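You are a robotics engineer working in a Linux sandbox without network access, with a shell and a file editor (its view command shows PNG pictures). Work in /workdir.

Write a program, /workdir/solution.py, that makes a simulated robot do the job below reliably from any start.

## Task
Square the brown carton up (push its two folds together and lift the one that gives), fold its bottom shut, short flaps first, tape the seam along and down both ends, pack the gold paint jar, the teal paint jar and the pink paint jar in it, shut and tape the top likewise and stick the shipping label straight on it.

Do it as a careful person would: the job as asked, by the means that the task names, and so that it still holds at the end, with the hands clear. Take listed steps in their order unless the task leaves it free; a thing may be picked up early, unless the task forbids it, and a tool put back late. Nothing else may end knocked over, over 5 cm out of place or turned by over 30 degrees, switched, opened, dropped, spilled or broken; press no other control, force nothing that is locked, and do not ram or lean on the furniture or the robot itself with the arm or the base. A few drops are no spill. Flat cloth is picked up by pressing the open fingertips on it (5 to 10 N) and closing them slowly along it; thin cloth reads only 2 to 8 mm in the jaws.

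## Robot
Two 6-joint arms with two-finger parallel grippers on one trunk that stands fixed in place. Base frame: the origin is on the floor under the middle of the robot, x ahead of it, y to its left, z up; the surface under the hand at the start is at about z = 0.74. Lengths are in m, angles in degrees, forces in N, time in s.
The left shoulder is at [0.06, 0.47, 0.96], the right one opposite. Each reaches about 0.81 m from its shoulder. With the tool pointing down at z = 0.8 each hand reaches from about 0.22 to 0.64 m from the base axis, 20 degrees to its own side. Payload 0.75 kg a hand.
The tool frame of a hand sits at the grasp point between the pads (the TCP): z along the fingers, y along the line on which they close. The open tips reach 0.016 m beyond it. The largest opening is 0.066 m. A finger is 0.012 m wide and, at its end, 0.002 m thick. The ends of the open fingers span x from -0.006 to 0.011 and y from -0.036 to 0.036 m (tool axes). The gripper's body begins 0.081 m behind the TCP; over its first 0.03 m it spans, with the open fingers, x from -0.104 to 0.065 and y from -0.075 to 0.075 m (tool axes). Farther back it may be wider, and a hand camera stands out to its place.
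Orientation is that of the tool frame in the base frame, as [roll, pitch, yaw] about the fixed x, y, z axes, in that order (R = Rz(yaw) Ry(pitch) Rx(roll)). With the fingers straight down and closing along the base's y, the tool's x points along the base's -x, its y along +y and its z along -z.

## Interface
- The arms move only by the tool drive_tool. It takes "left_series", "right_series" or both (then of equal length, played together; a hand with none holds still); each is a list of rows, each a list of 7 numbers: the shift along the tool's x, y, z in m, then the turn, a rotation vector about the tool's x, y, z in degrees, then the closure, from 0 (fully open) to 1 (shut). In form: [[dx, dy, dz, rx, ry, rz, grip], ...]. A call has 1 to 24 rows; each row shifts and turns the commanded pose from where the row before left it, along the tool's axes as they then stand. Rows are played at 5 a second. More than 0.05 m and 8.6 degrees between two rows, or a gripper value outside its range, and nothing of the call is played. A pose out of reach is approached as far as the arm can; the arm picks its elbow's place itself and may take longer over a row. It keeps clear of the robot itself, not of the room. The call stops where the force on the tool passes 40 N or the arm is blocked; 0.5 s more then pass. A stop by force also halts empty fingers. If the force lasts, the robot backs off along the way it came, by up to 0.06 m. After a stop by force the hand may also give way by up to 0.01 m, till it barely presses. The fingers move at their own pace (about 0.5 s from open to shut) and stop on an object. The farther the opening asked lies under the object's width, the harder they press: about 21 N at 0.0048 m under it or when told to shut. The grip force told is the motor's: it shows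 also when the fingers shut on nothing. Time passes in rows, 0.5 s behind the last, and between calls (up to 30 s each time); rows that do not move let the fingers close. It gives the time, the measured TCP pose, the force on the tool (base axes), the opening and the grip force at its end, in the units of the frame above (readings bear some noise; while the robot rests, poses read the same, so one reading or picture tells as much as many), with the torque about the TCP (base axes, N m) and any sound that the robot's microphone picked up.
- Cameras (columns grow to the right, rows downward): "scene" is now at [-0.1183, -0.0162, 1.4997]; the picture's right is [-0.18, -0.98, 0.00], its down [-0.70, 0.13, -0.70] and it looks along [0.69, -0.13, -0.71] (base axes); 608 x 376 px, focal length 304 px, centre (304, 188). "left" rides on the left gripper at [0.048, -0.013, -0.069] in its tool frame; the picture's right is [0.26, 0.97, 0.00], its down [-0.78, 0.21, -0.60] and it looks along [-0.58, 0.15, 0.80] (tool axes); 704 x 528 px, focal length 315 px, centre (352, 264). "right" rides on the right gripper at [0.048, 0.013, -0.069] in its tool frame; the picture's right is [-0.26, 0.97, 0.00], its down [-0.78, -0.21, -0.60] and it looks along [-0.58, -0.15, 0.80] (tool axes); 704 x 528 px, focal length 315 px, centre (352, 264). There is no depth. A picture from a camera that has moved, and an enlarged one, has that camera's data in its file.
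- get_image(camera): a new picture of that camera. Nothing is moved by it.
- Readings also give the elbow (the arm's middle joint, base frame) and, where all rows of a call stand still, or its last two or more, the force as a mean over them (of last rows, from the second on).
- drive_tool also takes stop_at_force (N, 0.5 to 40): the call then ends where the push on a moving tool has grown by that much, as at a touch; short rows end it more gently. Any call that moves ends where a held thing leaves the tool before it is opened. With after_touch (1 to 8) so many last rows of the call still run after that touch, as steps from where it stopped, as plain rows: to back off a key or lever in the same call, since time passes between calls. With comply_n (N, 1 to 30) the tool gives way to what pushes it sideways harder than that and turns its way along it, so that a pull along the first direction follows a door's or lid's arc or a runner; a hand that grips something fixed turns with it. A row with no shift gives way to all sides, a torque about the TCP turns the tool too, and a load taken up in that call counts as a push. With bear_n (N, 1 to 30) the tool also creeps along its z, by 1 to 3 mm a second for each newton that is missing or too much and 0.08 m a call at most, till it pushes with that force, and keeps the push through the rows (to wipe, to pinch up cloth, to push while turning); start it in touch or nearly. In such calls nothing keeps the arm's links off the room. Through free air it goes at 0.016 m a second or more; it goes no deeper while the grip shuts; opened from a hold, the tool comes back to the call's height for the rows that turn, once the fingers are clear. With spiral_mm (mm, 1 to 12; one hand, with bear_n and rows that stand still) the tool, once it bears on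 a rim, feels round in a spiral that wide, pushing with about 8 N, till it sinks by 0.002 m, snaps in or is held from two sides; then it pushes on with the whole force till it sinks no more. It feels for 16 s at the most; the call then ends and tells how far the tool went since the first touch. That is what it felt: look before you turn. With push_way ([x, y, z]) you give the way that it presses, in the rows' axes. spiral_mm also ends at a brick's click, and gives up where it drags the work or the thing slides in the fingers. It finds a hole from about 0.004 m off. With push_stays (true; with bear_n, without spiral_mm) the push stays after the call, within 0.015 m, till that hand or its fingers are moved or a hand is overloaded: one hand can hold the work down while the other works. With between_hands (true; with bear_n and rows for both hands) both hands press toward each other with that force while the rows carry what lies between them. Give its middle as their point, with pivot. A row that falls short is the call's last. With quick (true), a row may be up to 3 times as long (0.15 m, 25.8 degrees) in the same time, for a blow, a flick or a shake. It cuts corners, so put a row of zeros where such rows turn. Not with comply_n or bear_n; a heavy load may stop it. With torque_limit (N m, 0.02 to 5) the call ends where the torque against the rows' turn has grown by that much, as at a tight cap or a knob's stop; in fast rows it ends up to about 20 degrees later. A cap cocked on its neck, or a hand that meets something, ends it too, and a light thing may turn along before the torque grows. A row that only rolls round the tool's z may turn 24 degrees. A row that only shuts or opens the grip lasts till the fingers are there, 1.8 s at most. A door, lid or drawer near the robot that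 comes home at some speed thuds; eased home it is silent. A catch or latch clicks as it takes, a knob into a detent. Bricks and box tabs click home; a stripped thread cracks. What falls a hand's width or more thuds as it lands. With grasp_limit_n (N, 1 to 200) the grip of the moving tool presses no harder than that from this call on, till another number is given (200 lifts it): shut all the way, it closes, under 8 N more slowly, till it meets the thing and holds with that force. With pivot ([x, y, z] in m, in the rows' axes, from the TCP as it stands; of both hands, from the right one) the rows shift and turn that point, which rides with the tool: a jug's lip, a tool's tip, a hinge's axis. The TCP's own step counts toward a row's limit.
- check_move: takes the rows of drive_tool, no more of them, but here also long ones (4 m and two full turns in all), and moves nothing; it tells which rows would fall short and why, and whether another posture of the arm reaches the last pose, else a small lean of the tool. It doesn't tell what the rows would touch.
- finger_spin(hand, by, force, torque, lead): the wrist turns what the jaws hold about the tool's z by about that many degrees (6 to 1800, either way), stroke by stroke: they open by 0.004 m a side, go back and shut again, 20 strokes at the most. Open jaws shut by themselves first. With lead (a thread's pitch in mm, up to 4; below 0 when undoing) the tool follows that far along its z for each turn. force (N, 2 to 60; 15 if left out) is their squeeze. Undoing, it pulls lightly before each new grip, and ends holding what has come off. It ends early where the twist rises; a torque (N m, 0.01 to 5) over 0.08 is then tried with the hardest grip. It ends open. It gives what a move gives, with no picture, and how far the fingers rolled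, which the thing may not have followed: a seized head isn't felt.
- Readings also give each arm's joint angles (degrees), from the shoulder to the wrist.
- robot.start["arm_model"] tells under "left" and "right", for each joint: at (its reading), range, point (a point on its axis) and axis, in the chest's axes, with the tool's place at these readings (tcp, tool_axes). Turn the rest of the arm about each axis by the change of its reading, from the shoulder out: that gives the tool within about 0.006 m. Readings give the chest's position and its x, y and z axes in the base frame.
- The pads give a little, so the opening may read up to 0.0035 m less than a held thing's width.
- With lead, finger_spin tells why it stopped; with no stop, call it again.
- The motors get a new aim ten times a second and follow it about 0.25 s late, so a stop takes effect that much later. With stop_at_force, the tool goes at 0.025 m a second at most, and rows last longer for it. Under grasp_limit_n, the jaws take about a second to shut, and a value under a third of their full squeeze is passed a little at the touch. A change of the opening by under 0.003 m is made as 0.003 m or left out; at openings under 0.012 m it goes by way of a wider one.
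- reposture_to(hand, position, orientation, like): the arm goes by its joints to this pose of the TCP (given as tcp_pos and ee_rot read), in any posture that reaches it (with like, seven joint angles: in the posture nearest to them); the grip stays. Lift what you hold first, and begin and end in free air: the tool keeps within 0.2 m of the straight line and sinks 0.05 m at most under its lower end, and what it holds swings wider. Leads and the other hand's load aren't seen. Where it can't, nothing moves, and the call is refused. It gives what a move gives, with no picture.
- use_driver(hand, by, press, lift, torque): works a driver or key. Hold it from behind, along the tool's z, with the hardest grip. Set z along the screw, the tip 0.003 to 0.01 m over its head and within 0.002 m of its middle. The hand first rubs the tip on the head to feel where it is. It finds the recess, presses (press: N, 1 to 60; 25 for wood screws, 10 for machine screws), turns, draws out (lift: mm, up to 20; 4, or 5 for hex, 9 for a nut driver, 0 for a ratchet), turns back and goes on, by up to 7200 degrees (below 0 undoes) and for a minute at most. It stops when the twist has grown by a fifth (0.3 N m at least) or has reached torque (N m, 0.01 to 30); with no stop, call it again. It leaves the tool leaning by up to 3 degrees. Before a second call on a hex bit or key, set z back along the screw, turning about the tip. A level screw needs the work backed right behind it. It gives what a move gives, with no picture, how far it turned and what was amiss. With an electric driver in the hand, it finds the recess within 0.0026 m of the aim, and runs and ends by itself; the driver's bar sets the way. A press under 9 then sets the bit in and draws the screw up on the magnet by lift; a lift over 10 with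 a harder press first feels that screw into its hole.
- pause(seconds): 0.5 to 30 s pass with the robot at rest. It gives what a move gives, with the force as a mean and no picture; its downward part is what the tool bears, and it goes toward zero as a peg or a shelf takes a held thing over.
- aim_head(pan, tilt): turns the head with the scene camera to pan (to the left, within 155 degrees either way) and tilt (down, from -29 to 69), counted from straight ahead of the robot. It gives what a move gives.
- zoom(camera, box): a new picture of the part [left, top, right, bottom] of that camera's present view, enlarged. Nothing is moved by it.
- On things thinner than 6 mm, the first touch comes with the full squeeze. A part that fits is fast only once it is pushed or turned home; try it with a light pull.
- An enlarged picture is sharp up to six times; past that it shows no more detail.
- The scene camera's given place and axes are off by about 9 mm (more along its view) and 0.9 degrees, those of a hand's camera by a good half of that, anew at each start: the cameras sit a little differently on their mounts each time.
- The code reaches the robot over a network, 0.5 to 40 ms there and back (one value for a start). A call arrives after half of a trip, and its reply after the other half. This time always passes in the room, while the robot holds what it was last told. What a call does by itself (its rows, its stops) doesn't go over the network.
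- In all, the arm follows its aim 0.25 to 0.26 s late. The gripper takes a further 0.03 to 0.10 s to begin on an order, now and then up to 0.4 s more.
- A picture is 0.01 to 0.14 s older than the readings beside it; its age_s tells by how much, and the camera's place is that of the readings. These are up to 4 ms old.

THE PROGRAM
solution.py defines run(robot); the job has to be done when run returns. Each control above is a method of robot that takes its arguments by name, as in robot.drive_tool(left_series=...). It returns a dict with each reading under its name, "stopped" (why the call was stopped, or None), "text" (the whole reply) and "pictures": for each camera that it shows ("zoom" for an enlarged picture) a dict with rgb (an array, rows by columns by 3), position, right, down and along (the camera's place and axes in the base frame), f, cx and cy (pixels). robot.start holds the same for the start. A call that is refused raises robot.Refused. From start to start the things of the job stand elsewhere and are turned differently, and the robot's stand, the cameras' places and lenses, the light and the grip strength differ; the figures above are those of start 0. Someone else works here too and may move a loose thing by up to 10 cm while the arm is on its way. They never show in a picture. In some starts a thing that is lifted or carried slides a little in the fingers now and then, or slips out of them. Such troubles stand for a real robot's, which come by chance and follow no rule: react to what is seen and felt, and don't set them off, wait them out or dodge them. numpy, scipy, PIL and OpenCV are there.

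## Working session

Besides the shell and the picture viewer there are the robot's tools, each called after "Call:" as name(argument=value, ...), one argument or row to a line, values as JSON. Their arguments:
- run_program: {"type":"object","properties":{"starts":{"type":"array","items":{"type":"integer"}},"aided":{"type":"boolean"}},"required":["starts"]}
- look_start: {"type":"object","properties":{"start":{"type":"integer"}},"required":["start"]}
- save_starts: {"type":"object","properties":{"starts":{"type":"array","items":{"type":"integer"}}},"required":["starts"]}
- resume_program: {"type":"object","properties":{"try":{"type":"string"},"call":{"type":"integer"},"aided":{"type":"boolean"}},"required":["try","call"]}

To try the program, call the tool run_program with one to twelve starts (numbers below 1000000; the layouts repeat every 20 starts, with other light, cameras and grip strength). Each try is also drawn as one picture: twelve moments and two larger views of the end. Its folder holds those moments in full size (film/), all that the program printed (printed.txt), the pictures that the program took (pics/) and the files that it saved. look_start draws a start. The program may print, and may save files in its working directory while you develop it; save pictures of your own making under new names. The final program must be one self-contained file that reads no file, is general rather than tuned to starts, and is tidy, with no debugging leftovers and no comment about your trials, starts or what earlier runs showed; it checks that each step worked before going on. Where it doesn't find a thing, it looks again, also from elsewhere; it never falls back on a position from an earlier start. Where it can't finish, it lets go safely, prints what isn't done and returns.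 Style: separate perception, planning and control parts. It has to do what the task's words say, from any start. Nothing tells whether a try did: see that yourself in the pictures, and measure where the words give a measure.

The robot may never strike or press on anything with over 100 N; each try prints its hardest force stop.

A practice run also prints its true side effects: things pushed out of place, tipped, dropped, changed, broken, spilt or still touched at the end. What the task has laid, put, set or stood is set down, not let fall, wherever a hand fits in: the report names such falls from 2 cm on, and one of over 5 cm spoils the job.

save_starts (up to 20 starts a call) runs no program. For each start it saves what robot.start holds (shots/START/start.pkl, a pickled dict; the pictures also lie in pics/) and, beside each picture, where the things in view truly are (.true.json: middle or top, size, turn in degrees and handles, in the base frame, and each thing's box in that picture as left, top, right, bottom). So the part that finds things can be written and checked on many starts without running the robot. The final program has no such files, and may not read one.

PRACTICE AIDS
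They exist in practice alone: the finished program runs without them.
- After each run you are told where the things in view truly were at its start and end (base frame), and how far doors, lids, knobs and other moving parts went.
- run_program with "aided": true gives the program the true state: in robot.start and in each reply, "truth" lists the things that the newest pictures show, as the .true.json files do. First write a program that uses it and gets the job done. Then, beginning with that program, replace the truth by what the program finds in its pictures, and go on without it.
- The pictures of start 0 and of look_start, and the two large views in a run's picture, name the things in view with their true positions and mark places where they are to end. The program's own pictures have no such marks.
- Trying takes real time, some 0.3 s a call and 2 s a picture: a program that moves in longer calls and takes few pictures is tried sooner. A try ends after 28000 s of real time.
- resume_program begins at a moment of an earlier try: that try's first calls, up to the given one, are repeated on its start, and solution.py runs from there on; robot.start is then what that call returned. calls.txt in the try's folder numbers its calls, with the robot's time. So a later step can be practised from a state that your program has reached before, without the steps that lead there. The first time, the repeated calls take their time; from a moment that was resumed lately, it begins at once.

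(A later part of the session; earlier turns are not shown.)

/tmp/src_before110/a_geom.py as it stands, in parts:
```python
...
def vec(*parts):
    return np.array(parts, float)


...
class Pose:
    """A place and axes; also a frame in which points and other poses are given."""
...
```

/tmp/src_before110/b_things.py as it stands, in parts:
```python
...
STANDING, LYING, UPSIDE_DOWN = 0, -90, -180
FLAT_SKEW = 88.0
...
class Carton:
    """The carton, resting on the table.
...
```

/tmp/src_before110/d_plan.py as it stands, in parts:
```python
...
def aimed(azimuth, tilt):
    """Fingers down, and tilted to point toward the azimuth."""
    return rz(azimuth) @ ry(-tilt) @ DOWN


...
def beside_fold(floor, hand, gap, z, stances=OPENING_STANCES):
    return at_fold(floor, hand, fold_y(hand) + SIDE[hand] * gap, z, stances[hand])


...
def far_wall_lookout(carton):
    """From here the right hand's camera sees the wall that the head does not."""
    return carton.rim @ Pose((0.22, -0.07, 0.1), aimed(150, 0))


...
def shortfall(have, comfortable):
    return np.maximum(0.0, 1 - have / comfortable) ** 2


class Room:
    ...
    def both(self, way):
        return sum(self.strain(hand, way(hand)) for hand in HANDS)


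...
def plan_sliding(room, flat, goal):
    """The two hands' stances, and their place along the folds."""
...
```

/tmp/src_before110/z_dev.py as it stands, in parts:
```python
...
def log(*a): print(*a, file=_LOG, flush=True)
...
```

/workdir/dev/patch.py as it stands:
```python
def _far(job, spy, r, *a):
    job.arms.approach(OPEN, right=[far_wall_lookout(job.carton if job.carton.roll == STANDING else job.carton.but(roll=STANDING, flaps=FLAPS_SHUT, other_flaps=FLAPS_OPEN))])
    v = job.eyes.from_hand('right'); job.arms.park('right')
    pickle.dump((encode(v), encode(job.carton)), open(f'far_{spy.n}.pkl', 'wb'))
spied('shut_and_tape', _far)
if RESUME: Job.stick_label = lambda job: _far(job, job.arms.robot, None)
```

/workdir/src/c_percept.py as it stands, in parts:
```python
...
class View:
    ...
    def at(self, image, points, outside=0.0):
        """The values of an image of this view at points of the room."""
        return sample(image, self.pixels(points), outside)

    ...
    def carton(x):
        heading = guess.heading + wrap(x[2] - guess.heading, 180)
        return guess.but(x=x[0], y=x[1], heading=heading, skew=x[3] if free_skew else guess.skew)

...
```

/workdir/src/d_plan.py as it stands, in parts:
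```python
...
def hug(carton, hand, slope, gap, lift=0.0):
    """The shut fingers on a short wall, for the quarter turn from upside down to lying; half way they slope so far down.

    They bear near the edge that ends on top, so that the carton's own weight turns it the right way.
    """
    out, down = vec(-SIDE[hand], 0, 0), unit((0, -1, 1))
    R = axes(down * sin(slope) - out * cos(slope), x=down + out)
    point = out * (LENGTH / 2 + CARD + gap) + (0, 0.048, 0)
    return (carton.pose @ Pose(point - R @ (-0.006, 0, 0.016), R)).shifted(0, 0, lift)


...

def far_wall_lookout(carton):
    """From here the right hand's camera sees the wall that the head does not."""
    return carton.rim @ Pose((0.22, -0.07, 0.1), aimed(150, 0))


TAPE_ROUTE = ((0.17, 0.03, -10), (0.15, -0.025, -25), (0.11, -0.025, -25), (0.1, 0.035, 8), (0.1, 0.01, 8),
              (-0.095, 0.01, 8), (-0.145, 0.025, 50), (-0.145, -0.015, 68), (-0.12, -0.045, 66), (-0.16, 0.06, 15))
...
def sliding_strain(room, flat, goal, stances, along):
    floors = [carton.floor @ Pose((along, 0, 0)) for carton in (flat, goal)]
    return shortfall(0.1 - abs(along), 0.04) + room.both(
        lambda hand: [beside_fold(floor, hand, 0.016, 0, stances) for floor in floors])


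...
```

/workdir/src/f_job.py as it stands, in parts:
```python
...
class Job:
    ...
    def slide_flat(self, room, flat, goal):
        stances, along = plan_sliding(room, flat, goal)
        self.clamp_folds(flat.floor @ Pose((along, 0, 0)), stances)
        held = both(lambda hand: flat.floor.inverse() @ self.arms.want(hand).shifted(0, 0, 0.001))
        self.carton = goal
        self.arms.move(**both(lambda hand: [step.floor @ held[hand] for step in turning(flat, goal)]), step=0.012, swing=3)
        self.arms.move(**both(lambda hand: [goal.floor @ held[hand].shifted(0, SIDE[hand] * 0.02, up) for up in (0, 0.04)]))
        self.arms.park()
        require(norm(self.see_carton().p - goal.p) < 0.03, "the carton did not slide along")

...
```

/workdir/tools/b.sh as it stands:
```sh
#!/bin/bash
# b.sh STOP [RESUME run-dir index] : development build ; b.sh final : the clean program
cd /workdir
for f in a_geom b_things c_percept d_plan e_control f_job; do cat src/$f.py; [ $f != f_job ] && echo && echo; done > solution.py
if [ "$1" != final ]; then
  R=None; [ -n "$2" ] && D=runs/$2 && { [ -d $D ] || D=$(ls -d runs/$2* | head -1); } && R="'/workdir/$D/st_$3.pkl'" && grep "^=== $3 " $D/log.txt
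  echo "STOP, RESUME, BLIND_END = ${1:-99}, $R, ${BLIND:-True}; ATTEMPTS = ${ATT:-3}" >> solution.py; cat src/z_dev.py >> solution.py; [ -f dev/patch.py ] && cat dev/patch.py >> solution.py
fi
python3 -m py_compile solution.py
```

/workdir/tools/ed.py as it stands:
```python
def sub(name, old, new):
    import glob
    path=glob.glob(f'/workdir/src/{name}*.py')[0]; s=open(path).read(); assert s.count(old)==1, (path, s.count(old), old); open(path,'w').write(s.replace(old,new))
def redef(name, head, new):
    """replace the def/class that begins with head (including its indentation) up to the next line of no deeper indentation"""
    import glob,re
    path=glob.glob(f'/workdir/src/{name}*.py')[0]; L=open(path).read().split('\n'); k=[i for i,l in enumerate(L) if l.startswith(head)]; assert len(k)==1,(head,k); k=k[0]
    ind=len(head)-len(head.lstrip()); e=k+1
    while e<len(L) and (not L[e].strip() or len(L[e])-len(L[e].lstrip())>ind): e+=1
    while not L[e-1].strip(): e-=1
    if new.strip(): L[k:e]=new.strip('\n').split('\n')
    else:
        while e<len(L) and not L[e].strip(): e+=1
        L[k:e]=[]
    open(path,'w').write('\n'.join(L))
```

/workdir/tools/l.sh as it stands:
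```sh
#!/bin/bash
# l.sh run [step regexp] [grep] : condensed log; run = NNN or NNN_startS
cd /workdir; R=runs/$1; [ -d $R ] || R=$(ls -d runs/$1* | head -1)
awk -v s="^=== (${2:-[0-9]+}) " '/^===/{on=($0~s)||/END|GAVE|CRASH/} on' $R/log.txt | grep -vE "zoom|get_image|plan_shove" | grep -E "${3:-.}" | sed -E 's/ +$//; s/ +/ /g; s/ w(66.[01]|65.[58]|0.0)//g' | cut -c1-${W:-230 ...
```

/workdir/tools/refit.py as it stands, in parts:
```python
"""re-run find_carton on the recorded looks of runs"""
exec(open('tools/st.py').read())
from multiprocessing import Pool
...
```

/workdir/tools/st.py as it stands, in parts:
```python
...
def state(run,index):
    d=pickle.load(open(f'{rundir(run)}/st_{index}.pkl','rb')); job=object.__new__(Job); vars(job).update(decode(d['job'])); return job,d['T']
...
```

View /workdir/v/far.png

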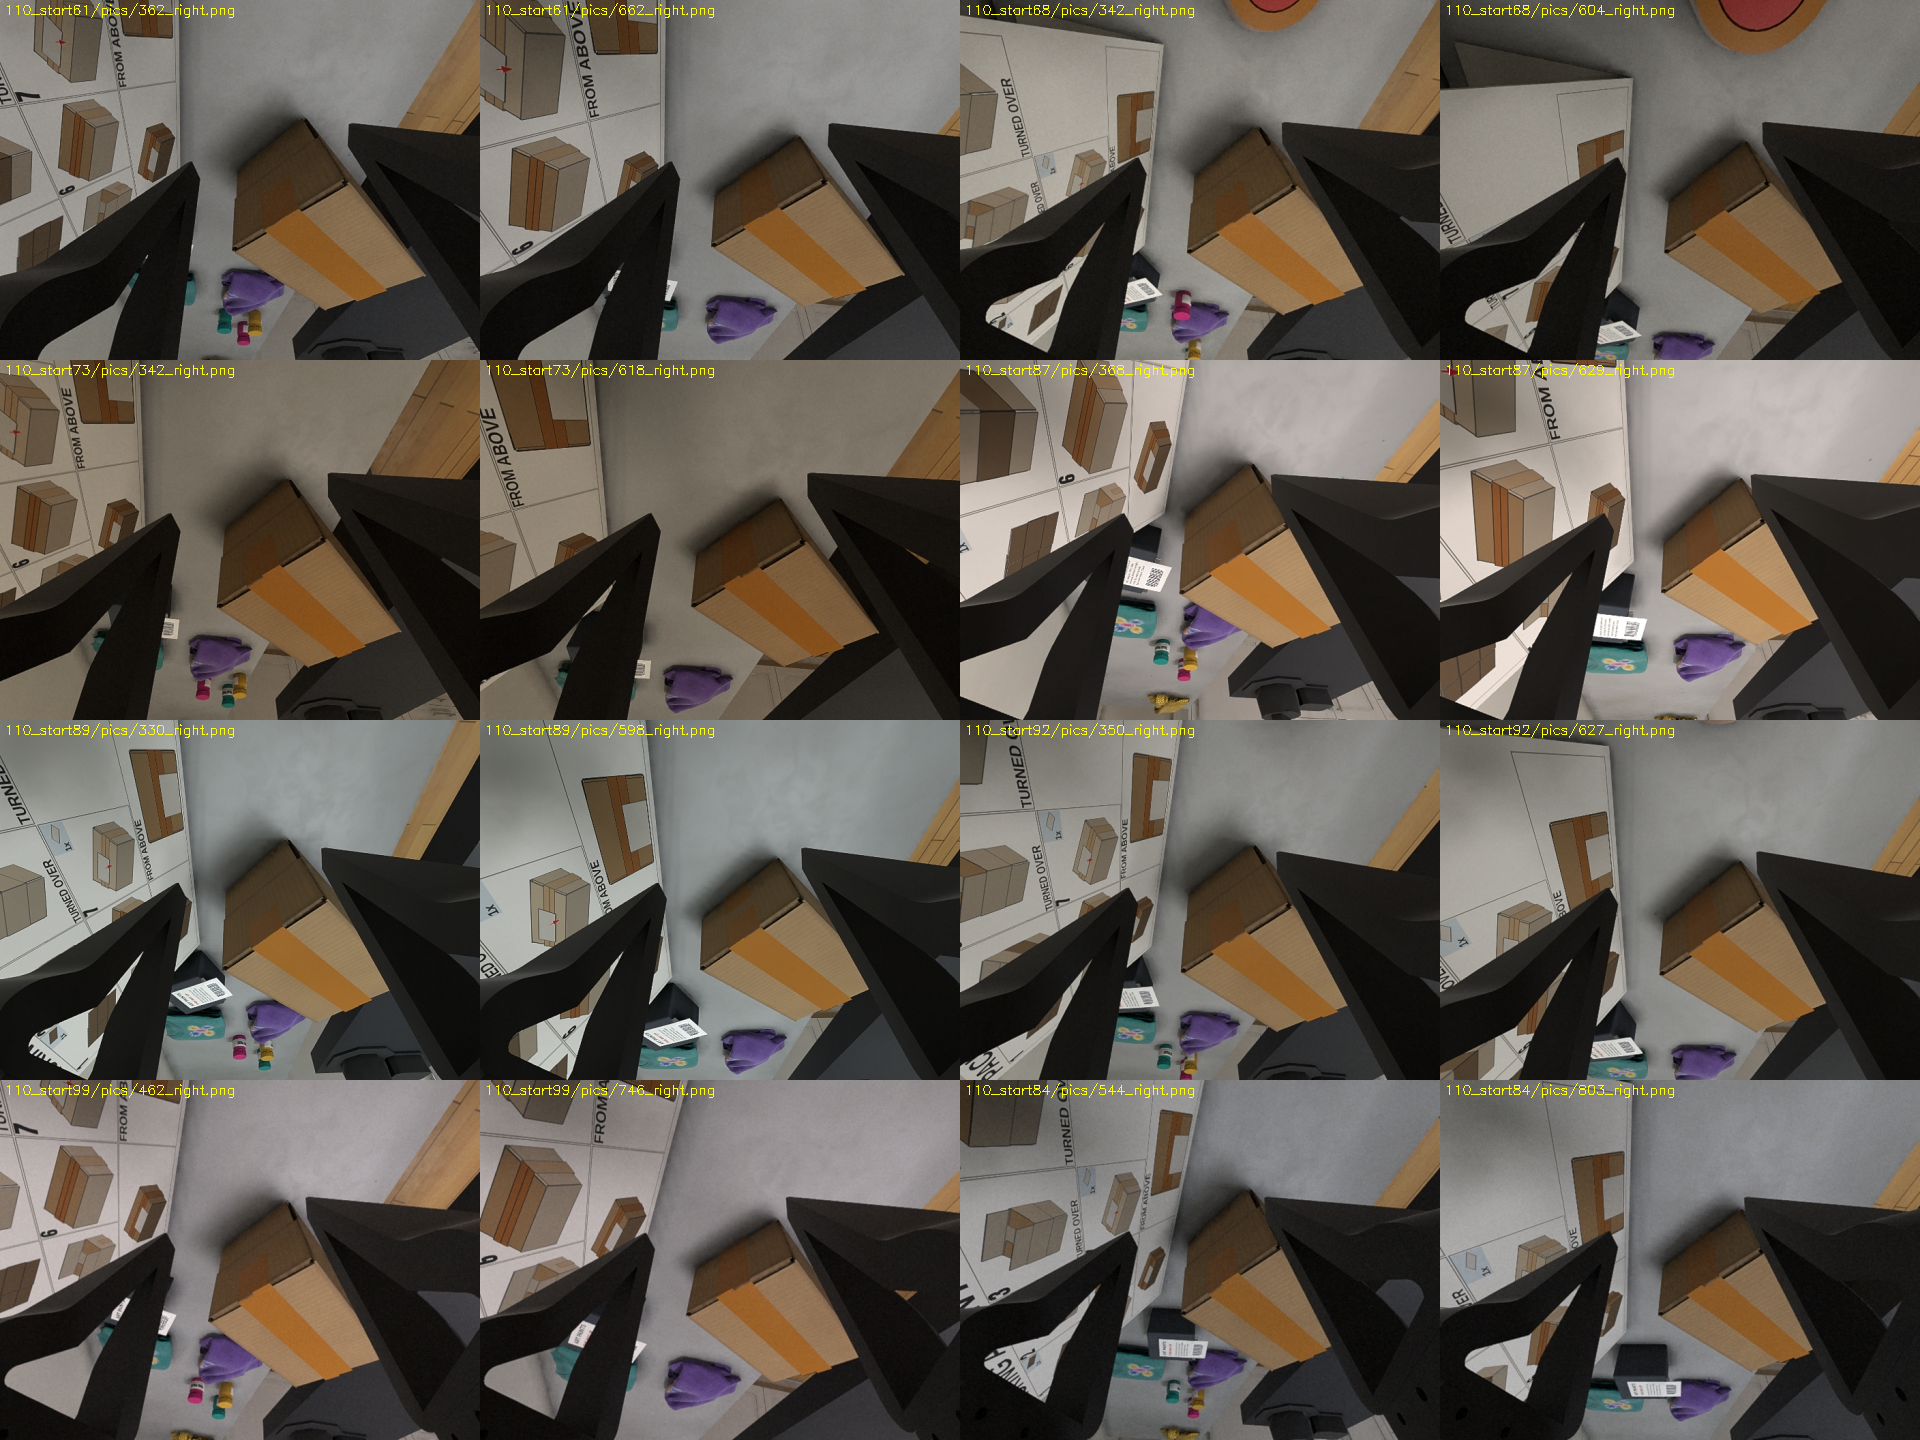

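```bash
cd /workdir; grep -h "plan_sliding" runs/10[0-9]_*/log.txt runs/110_*/log.txt | sed 's/np.float64//g' | cut -c1-150 | head -40; echo; grep -n -A22 "plan_sliding" runs/110_start66/log.txt | cut -c1-220 | head -5;  tools/l.sh 110_start66 "open the carton" "slide_flat|!!|SAYS" | cut -c1-250 | head -20
```

```text
>> plan_sliding {'left': ((20.75), 1), 'right': ((22.0), 1)} -0.02 strain 0.01 (0s)
>> plan_sliding {'left': ((19.5), -1), 'right': ((0.75), 1)} 0.08 strain 12.19 (1s)
>> plan_sliding {'left': ((19.79895631974332), -1), 'right': ((-0.06114042889738158), 1)} 0.077 strain 11.61 (1s)
>> plan_sliding {'left': ((19.5), -1), 'right': ((8.25), 1)} 0.075 strain 11.76 (1s)
>> plan_sliding {'left': ((17.0), 1), 'right': ((22.0), 1)} -0.04 strain 0.00 (0s)
>> plan_sliding {'left': ((20.75), 1), 'right': ((9.5), 1)} 0.01 strain 0.00 (0s)
>> plan_sliding {'left': ((17.0), 1), 'right': ((19.5), 1)} -0.01 strain 0.00 (0s)
>> plan_sliding {'left': ((25.75), 1), 'right': ((22.0), 1)} -0.02 strain 0.00 (0s)
>> plan_sliding {'left': ((22.0), 1), 'right': ((2.0), 1)} -0.045 strain 0.02 (1s)
>> plan_sliding {'left': ((22.0), 1), 'right': ((22.0), 1)} -0.03 strain 0.00 (0s)
>> plan_sliding {'left': ((22.0), 1), 'right': ((19.5), 1)} -0.005 strain 0.00 (0s)
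>> plan_sliding {'left': ((15.75), 1), 'right': ((22.0), 1)} -0.03 strain 0.00 (0s)
>> plan_sliding {'left': ((22.0), 1), 'right': ((20.75), 1)} -0.02 strain 0.00 (0s)
>> plan_sliding {'left': ((17.0), 1), 'right': ((19.5), 1)} 0.01 strain 0.00 (0s)
>> plan_sliding {'left': ((22.0), 1), 'right': ((20.75), 1)} -0.02 strain 0.00 (0s)
>> plan_sliding {'left': ((-71.75), -1), 'right': ((4.5), 1)} 0.1 strain 110.38 (1s)
>> plan_sliding {'left': ((-71.75), -1), 'right': ((4.5), 1)} 0.1 strain 110.38 (1s)
>> plan_sliding {'left': ((22.0), 1), 'right': ((14.5), 1)} -0.02 strain 0.00 (0s)
>> plan_sliding {'left': ((22.0), 1), 'right': ((18.25), 1)} -0.01 strain 0.00 (0s)
>> plan_sliding {'left': ((13.25), 1), 'right': ((22.0), 1)} -0.035 strain 0.20 (1s)
>> plan_sliding {'left': ((33.25), 1), 'right': ((20.75), 1)} -0.06 strain 0.00 (0s)
>> plan_sliding {'left': ((14.5), 1), 'right': ((20.75), 1)} -0.025 strain 0.00 (0s)
>> plan_sliding {'left': ((15.75), 1), 'right': ((23.25), 1)} 0.005 strain 0.00 (0s)
>> plan_sliding {'left': ((17.0), 1), 'right': ((18.25), 1)} -0.025 strain 0.00 (0s)
>> plan_sliding {'left': ((15.75), 1), 'right': ((22.0), 1)} -0.03 strain 0.00 (0s)
>> plan_sliding {'left': ((17.0), 1), 'right': ((19.5), 1)} 0.01 strain 0.00 (0s)
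>> plan_sliding {'left': ((17.0), 1), 'right': ((20.75), 1)} -0.025 strain 0.00 (1s)
>> plan_sliding {'left': ((33.25), 1), 'right': ((22.0), 1)} -0.06 strain 0.00 (1s)
>> plan_sliding {'left': ((22.0), 1), 'right': ((14.5), 1)} -0.015 strain 0.00 (0s)
>> plan_sliding {'left': ((23.25), 1), 'right': ((18.25), 1)} -0.01 strain 0.00 (0s)
>> plan_sliding {'left': ((39.5), 1), 'right': ((19.5), 1)} -0.06 strain 0.02 (0s)
>> plan_sliding {'left': ((13.25), 1), 'right': ((22.0), 1)} -0.035 strain 0.23 (2s)
>> plan_sliding {'left': ((20.75), 1), 'right': ((22.0), 1)} -0.04 strain 0.00 (0s)
>> plan_sliding {'left': ((35.75), 1), 'right': ((22.0), 1)} -0.06 strain 0.01 (0s)
>> plan_sliding {'left': ((14.5), 1), 'right': ((19.5), 1)} -0.015 strain 0.00 (0s)
>> plan_sliding {'left': ((23.25), 1), 'right': ((20.75), 1)} -0.02 strain 0.00 (0s)
>> plan_sliding {'left': ((22.0), 1), 'right': ((13.25), 1)} -0.06 strain 0.01 (1s)
>> plan_sliding {'left': ((20.75), 1), 'right': ((22.0), 1)} -0.05 strain 0.00 (1s)
>> plan_sliding {'left': ((22.0), 1), 'right': ((20.75), 1)} -0.005 strain 0.00 (0s)
>> plan_sliding {'left': ((22.0), 1), 'right': ((19.5), 1)} -0.015 strain 0.00 (0s)

459:>> plan_sliding {'left': (np.float64(22.0), 1), 'right': (np.float64(13.25), 1)} -0.06 strain 0.01 (1s)
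460-#59 clamp_folds:1701 |l p[520 451 1183] e[3 1 0] F[-8 2 -5] w0.0 |r p[365 -599 1142] e[0 -1 0] F[0 0 1] w0.0  
461-#60 clamp_folds:1701 |l p[268 -83 824] e[-2 1 0] F[0 -2 3] w0.0 |r p[404 -477 824] e[3 2 -1] F[2 -1 4] w0.0  
462-#62 glimpse_carton:1589 zoom scene
463-#63 clamp_folds:1703 |l p[267 -81 773] e[-3 3 -4] F[-4 10 4] w0.0 |r p[401 -477 778] e[-1 2 0] F[2 0 4] w0.0  
```

```bash
cd /workdir; sed -n 440,500p runs/110_start66/log.txt | cut -c1-230; grep -n "plan_sliding" runs/10[0-9]_*/log.txt runs/110_*/log.txt | grep -E "strain (1[0-9]\.|110|0\.2)" | cut -c1-60
```

```text
>> plan_shove 0.035 0.135 strain 50.34 (0s)
>> plan_shove 0.02 0.12 strain 50.34 (0s)
>> plan_shove 0.02 0.801 strain 50.34 (0s)
>> plan_shove 0.02 0.12 strain 50.34 (0s)
>> plan_shove 0.02 0.12 strain 50.34 (0s)
>> plan_shove 0.035 0.135 strain 50.34 (0s)
>> plan_shove 0.035 0.135 strain 50.34 (0s)
>> plan_shove 0.02 0.12 strain 50.34 (0s)
>> plan_shove 0.02 0.12 strain 50.34 (0s)
>> plan_shove 0.02 0.238 strain 50.34 (0s)
>> plan_shove 0.02 0.238 strain 50.34 (0s)
>> plan_shove 0.02 0.12 strain 50.34 (0s)
>> plan_shove 0.02 0.243 strain 50.34 (0s)
>> plan_shove 0.02 0.12 strain 50.34 (0s)
>> plan_shove 0.02 0.12 strain 50.34 (0s)
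>> plan_shove 0.02 0.243 strain 50.34 (0s)
>> plan_shove 0.02 0.12 strain 50.34 (0s)
>> plan_shove 0.02 0.12 strain 0.12 (0s)
>> plan_opening C[376 -210]h-7 -0.008 strain 0.12 (5s)
>> plan_sliding {'left': (np.float64(22.0), 1), 'right': (np.float64(13.25), 1)} -0.06 strain 0.01 (1s)
#59 clamp_folds:1701 |l p[520 451 1183] e[3 1 0] F[-8 2 -5] w0.0 |r p[365 -599 1142] e[0 -1 0] F[0 0 1] w0.0  
#60 clamp_folds:1701 |l p[268 -83 824] e[-2 1 0] F[0 -2 3] w0.0 |r p[404 -477 824] e[3 2 -1] F[2 -1 4] w0.0  
#62 glimpse_carton:1589 zoom scene
#63 clamp_folds:1703 |l p[267 -81 773] e[-3 3 -4] F[-4 10 4] w0.0 |r p[401 -477 778] e[-1 2 0] F[2 0 4] w0.0  
#64 clamp_folds:1704 |l p[271 -84 776] e[1 0 -1] F[0 1 -4] w0.0  
#65 clamp_folds:1705 |l p[273 -85 771] e[3 -1 4] F[-3 11 4] w0.0 |r p[400 -477 767] e[-1 2 -1] F[0 1 5] w0.0  
#66 clamp_folds:1706 |l p[273 -86 769] e[3 -2 4] F[-4 10 4] w0.0 |r p[400 -477 766] e[-1 2 0] F[1 0 5] w0.0  
#67 clamp_folds:1706 |l p[273 -86 766] e[3 -2 3] F[-4 13 4] w0.0 |r p[400 -477 763] e[-1 2 0] F[0 0 5] w0.0  
#68 clamp_folds:1706 |l p[273 -86 765] e[3 -3 4] F[-3 8 4] w0.0 |r p[400 -477 760] e[-1 2 -1] F[1 0 4] w0.0  
#69 clamp_folds:1706 |l p[273 -87 763] e[3 -3 5] F[-3 9 4] w0.0 |r p[400 -477 758] e[-2 2 -1] F[-2 1 5] w0.0  
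#70 clamp_folds:1706 |l p[273 -87 760] e[3 -3 5] F[-3 8 4] w0.0 |r p[400 -477 758] e[-2 2 1] F[-5 0 12] w0.0  
#71 clamp_folds:1706 |l p[273 -87 758] e[3 -3 4] F[-2 8 4] w0.0 |r p[399 -477 757] e[-2 2 3] F[-7 1 17] w0.0  
#72 clamp_folds:1706 |l p[273 -87 756] e[3 -3 4] F[-3 7 3] w0.0  
#73 clamp_folds:1706 |l p[273 -87 755] e[3 -3 6] F[-2 11 6] w0.0  
#74 clamp_folds:1706 |l p[273 -87 755] e[3 -3 8] F[-4 13 8] w0.0  
#75 clamp_folds:1709 |l p[272 -86 758] e[2 -2 3] F[5 -13 -7] w0.0 |r p[398 -477 762] e[-3 1 -2] F[5 0 -7] w0.0  
#76 clamp_folds:1710 |l p[272 -88 760] e[1 -2 4] F[-5 13 3] w0.0 |r p[399 -476 763] e[-2 0 -1] F[10 -2 -6] w0.0  
#77 clamp_folds:1710 |l p[272 -89 759] e[1 -1 4] F[-5 13 2] w0.0 |r p[399 -475 763] e[-1 -1 -1] F[6 -1 -7] w0.0  
#78 clamp_folds:1710 |l p[273 -91 759] e[1 -1 3] F[-5 13 4] w0.0 |r p[399 -473 763] e[0 -1 -1] F[8 -2 -6] w0.0  
#79 clamp_folds:1710 |l p[274 -94 759] e[1 -1 4] F[-5 14 3] w0.0 |r p[398 -472 763] e[0 -1 -1] F[10 -2 -7] w0.0  
#80 clamp_folds:1710 |l p[275 -96 760] e[1 -1 5] F[-5 14 3] w0.0 |r p[397 -469 763] e[0 -1 -1] F[10 0 -6] w0.0  
#81 clamp_folds:1710 |l p[276 -97 759] e[1 -1 4] F[-6 13 4] w0.0 |r p[397 -467 762] e[0 -1 -2] F[9 -1 -6] w0.0  
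#82 clamp_folds:1710 |l p[276 -99 759] e[1 -1 3] F[-5 14 3] w0.0 |r p[396 -464 763] e[-1 -1 -1] F[10 -2 -6] w0.0  
#83 clamp_folds:1710 |l p[277 -101 757] e[1 0 2] F[-6 17 4] w0.0 |r p[395 -464 762] e[0 -2 -1] F[8 -4 -5] w0.0  
#84 clamp_folds:1710 |l p[277 -102 757] e[1 1 2] F[-8 20 6] w0.0 |r p[396 -464 763] e[2 -4 -1] F[11 -7 -6] w0.0  
#85 clamp_folds:1710 |l p[278 -102 757] e[1 2 2] F[-8 25 7] w0.0 |r p[396 -464 764] e[2 -7 0] F[13 -10 -5] w0.0  
#86 slide_flat:1719 |l p[348 -12 758] e[7 6 2] F[3 2 -4] w0.0 |r p[295 -390 763] e[-1 -3 -2] F[9 -7 -7] w0.0 || C[382 -211 747] hrt[-7 -90 0] sk88  
#87 slide_flat:1720 |l p[344 5 795] e[1 2 -1] F[-2 -1 -6] w0.0 |r p[294 -408 805] e[0 -2 0] F[-2 0 -8] w0.0 || C[385 -192 763] hrt[-5 -90 -7] sk88  
#88 slide_flat:1721 |l p[454 551 1201] e[0 -2 0] F[10 3 6] w0.0 |r p[347 -598 1174] e[-2 0 0] F[-5 4 -8] w0.0 ||  
#88 !!  heard: thud
#89 slide_flat:1721 |l p[336 672 1234] e[0 -1 2] F[7 6 8] w0.0 |r p[319 -669 1221] e[-4 1 -2] F[-4 5 -9] w0.0  
#93 find:1573 zoom scene
>> saw carton [410 -175] h-0.6 roll-90 sk88.0 fl0 ERR [25 17 -17] h4.7 sk0.0
>> SAYS Trying to open the carton: the carton did not slide along.
#95 find:1573 zoom scene
>> saw carton [410 -175] h-0.2 roll-90 sk88.0 fl0 ERR [25 17 -17] h5.1 sk0.0
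>> plan_shove 0 0.0 strain 0.01 (0s)
>> plan_shove 0 0.0 strain 0.01 (0s)
>> plan_shove 0 0.0 strain 0.01 (0s)
>> plan_shove 0 0.0 strain 0.01 (0s)
>> plan_shove 0 0.0 strain 0.01 (0s)
runs/102_start21/log.txt:63:>> plan_sliding {'left': (np.flo
runs/102_start21/log.txt:79:>> plan_sliding {'left': (np.flo
runs/102_start21/log.txt:94:>> plan_sliding {'left': (np.flo
runs/103_start35/log.txt:432:>> plan_sliding {'left': (np.fl
runs/103_start35/log.txt:798:>> plan_sliding {'left': (np.fl
runs/103_start40/log.txt:1033:>> plan_sliding {'left': (np.f
runs/104_start60/log.txt:1031:>> plan_sliding {'left': (np.f
runs/108_start80/log.txt:1030:>> plan_sliding {'left': (np.f
```

```bash
cd /workdir; cat tools/st.py; cat > /tmp/sl.py <<'E'
exec(open('tools/st.py').read())
import glob,re
for f in sorted(glob.glob('runs/10[3-8]_*/log.txt')+glob.glob('runs/110_*/log.txt')):
    t=open(f).read(); m=re.search(r'plan_sliding.*\} (-?[\d.]+) strain ([\d.]+)',t)
    if not m or abs(float(m[1]))<0.036 or float(m[2])>5: continue
    d=f.split('/')[1]
    job=state(d,4)
    s=t[t.index('=== 4 '):]; c=re.search(r'saw carton \[(-?\d+) (-?\d+)\] h(-?[\d.]+)',s); g=re.search(r'plan_opening C\[(-?\d+) (-?\d+)\]h(-?\d+)',s)
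    flat=Carton(int(c[1])/1e3,int(c[2])/1e3,float(c[3]),roll=LYING,skew=FLAT_SKEW); goal=flat.at(vec(int(g[1])/1e3,int(g[2])/1e3,int(g[3])))
    room=job.room()
    out=[]
    for lim,w in ((0.1,0.04),(0.07,0.035),(0.08,0.04)):
        def sliding_strain(room, flat, goal, stances, along):
            floors = [carton.floor @ Pose((along, 0, 0)) for carton in (flat, goal)]
            return shortfall(lim - abs(along), w) + room.both(lambda hand: [beside_fold(floor, hand, 0.016, 0, stances) for floor in floors])
        st,al=plan_sliding(room,flat,goal)
        out.append(f"L{st['left'][0]:.0f}/{st['left'][1]} R{st['right'][0]:.0f} al{al:.3f} s{sliding_strain(room,flat,goal,st,al)-shortfall(lim-abs(al),w):.2f}")
    print(d,c[0][11:],' | '.join(out))
E
python3 /tmp/sl.py
```

```text
"""load a saved job state offline: job, T = state('087', 6)"""
import glob,pickle,sys,time,os
os.makedirs('/tmp/st',exist_ok=True); _cwd=os.getcwd(); os.chdir('/tmp/st')
for f in ('a_geom','b_things','c_percept','d_plan','e_control','f_job','z_dev'): exec(compile(open(f'/workdir/src/{f}.py').read(),f,'exec'))
os.chdir(_cwd)
def rundir(run): return f'/workdir/runs/{run}' if os.path.isdir(f'/workdir/runs/{run}') else sorted(glob.glob(f'/workdir/runs/{run}*'))[0]
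def state(run,index):
    d=pickle.load(open(f'{rundir(run)}/st_{index}.pkl','rb')); job=object.__new__(Job); vars(job).update(decode(d['job'])); return job,d['T']
def pics(run,kind='zoom'):
    import json
    out=[]
    for f in sorted(glob.glob(f'{rundir(run)}/pics/*_{kind}.png')):
        j=json.load(open(f[:-4]+'.json')); j['rgb']=cv2.imread(f)[...,::-1].copy(); j['file']=f; out.append(j)
    return out
r2=lambda x:round(float(x),2)Traceback (most recent call last):
  File "/tmp/sl.py", line 10, in <module>
    room=job.room()
         ^^^^^^^^
AttributeError: 'tuple' object has no attribute 'room'
```

```bash
cd /workdir; sed -i 's/job=state(d,4)/job,_=state(d,4)/' /tmp/sl.py; python3 /tmp/sl.py
```

```text
103_start41 [394 -297] h-9.8 L33/1 R21 al-0.060 s0.01 | L41/1 R19 al-0.039 s0.08 | L38/1 R20 al-0.045 s0.05
104_start55 [365 -331] h-4.5 L33/1 R22 al-0.060 s0.00 | L38/1 R22 al-0.040 s0.02 | L38/1 R22 al-0.040 s0.02
104_start59 [405 -329] h-2.2 L40/1 R20 al-0.060 s0.03 | L44/1 R19 al-0.039 s0.10 | L43/1 R19 al-0.044 s0.07
104_start62 [378 -248] h-0.4 L16/1 R21 al-0.025 s0.00 | L14/1 R18 al-0.020 s0.00 | L16/1 R21 al-0.025 s0.00
108_start61 [399 -298] h-9.8 L36/1 R22 al-0.060 s0.02 | L41/1 R20 al-0.040 s0.12 | L40/1 R20 al-0.045 s0.08
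108_start66 [391 -264] h18.4 L22/1 R12 al-0.060 s0.00 | L22/1 R-4 al-0.035 s0.02 | L22/1 R1 al-0.045 s0.01
108_start67 [366 -237] h-10.5 L20/1 R22 al-0.045 s0.00 | L18/1 R22 al-0.040 s0.02 | L18/1 R22 al-0.040 s0.02
108_start75 [369 -332] h-4.5 L34/1 R22 al-0.060 s0.01 | L40/-1 R22 al-0.035 s0.04 | L40/1 R22 al-0.040 s0.03
110_start61 [399 -298] h-9.8 L36/1 R22 al-0.060 s0.02 | L41/1 R20 al-0.040 s0.12 | L40/1 R20 al-0.045 s0.08
110_start66 [391 -264] h18.4 L22/1 R12 al-0.060 s0.00 | L22/1 R-4 al-0.035 s0.02 | L22/1 R1 al-0.045 s0.01
110_start82 [376 -252] h0.0 L17/1 R21 al-0.030 s0.00 | L17/1 R21 al-0.030 s0.00 | L17/1 R21 al-0.030 s0.00
110_start99 [405 -330] h-2.2 L40/1 R18 al-0.060 s0.03 | L44/1 R19 al-0.039 s0.11 | L43/1 R19 al-0.044 s0.08
```

```bash
cd /workdir; python3 - <<'E'
exec(open('tools/ed.py').read())
sub('d_','shortfall(0.1 - abs(along), 0.04)','shortfall(0.075 - abs(along), 0.04)')
sub('d_','(0, 0.048, 0)','(0, 0.044, 0)')
sub('d_','''def far_wall_lookout(carton):
    """From here the right hand's camera sees the wall that the head does not."""
    return carton.rim @ Pose((0.22, -0.07, 0.1), aimed(150, 0))


''','')
sub('f_','SIDE[hand] * 0.02, up) for up in (0, 0.04)]))','SIDE[hand] * 0.024, up) for up in (0, 0.04)]))')
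E
cp dev/patch.py old/patch_far.py; : > dev/patch.py; ATT=4 BLIND=False tools/b.sh 99
```

```text
(no output)
```

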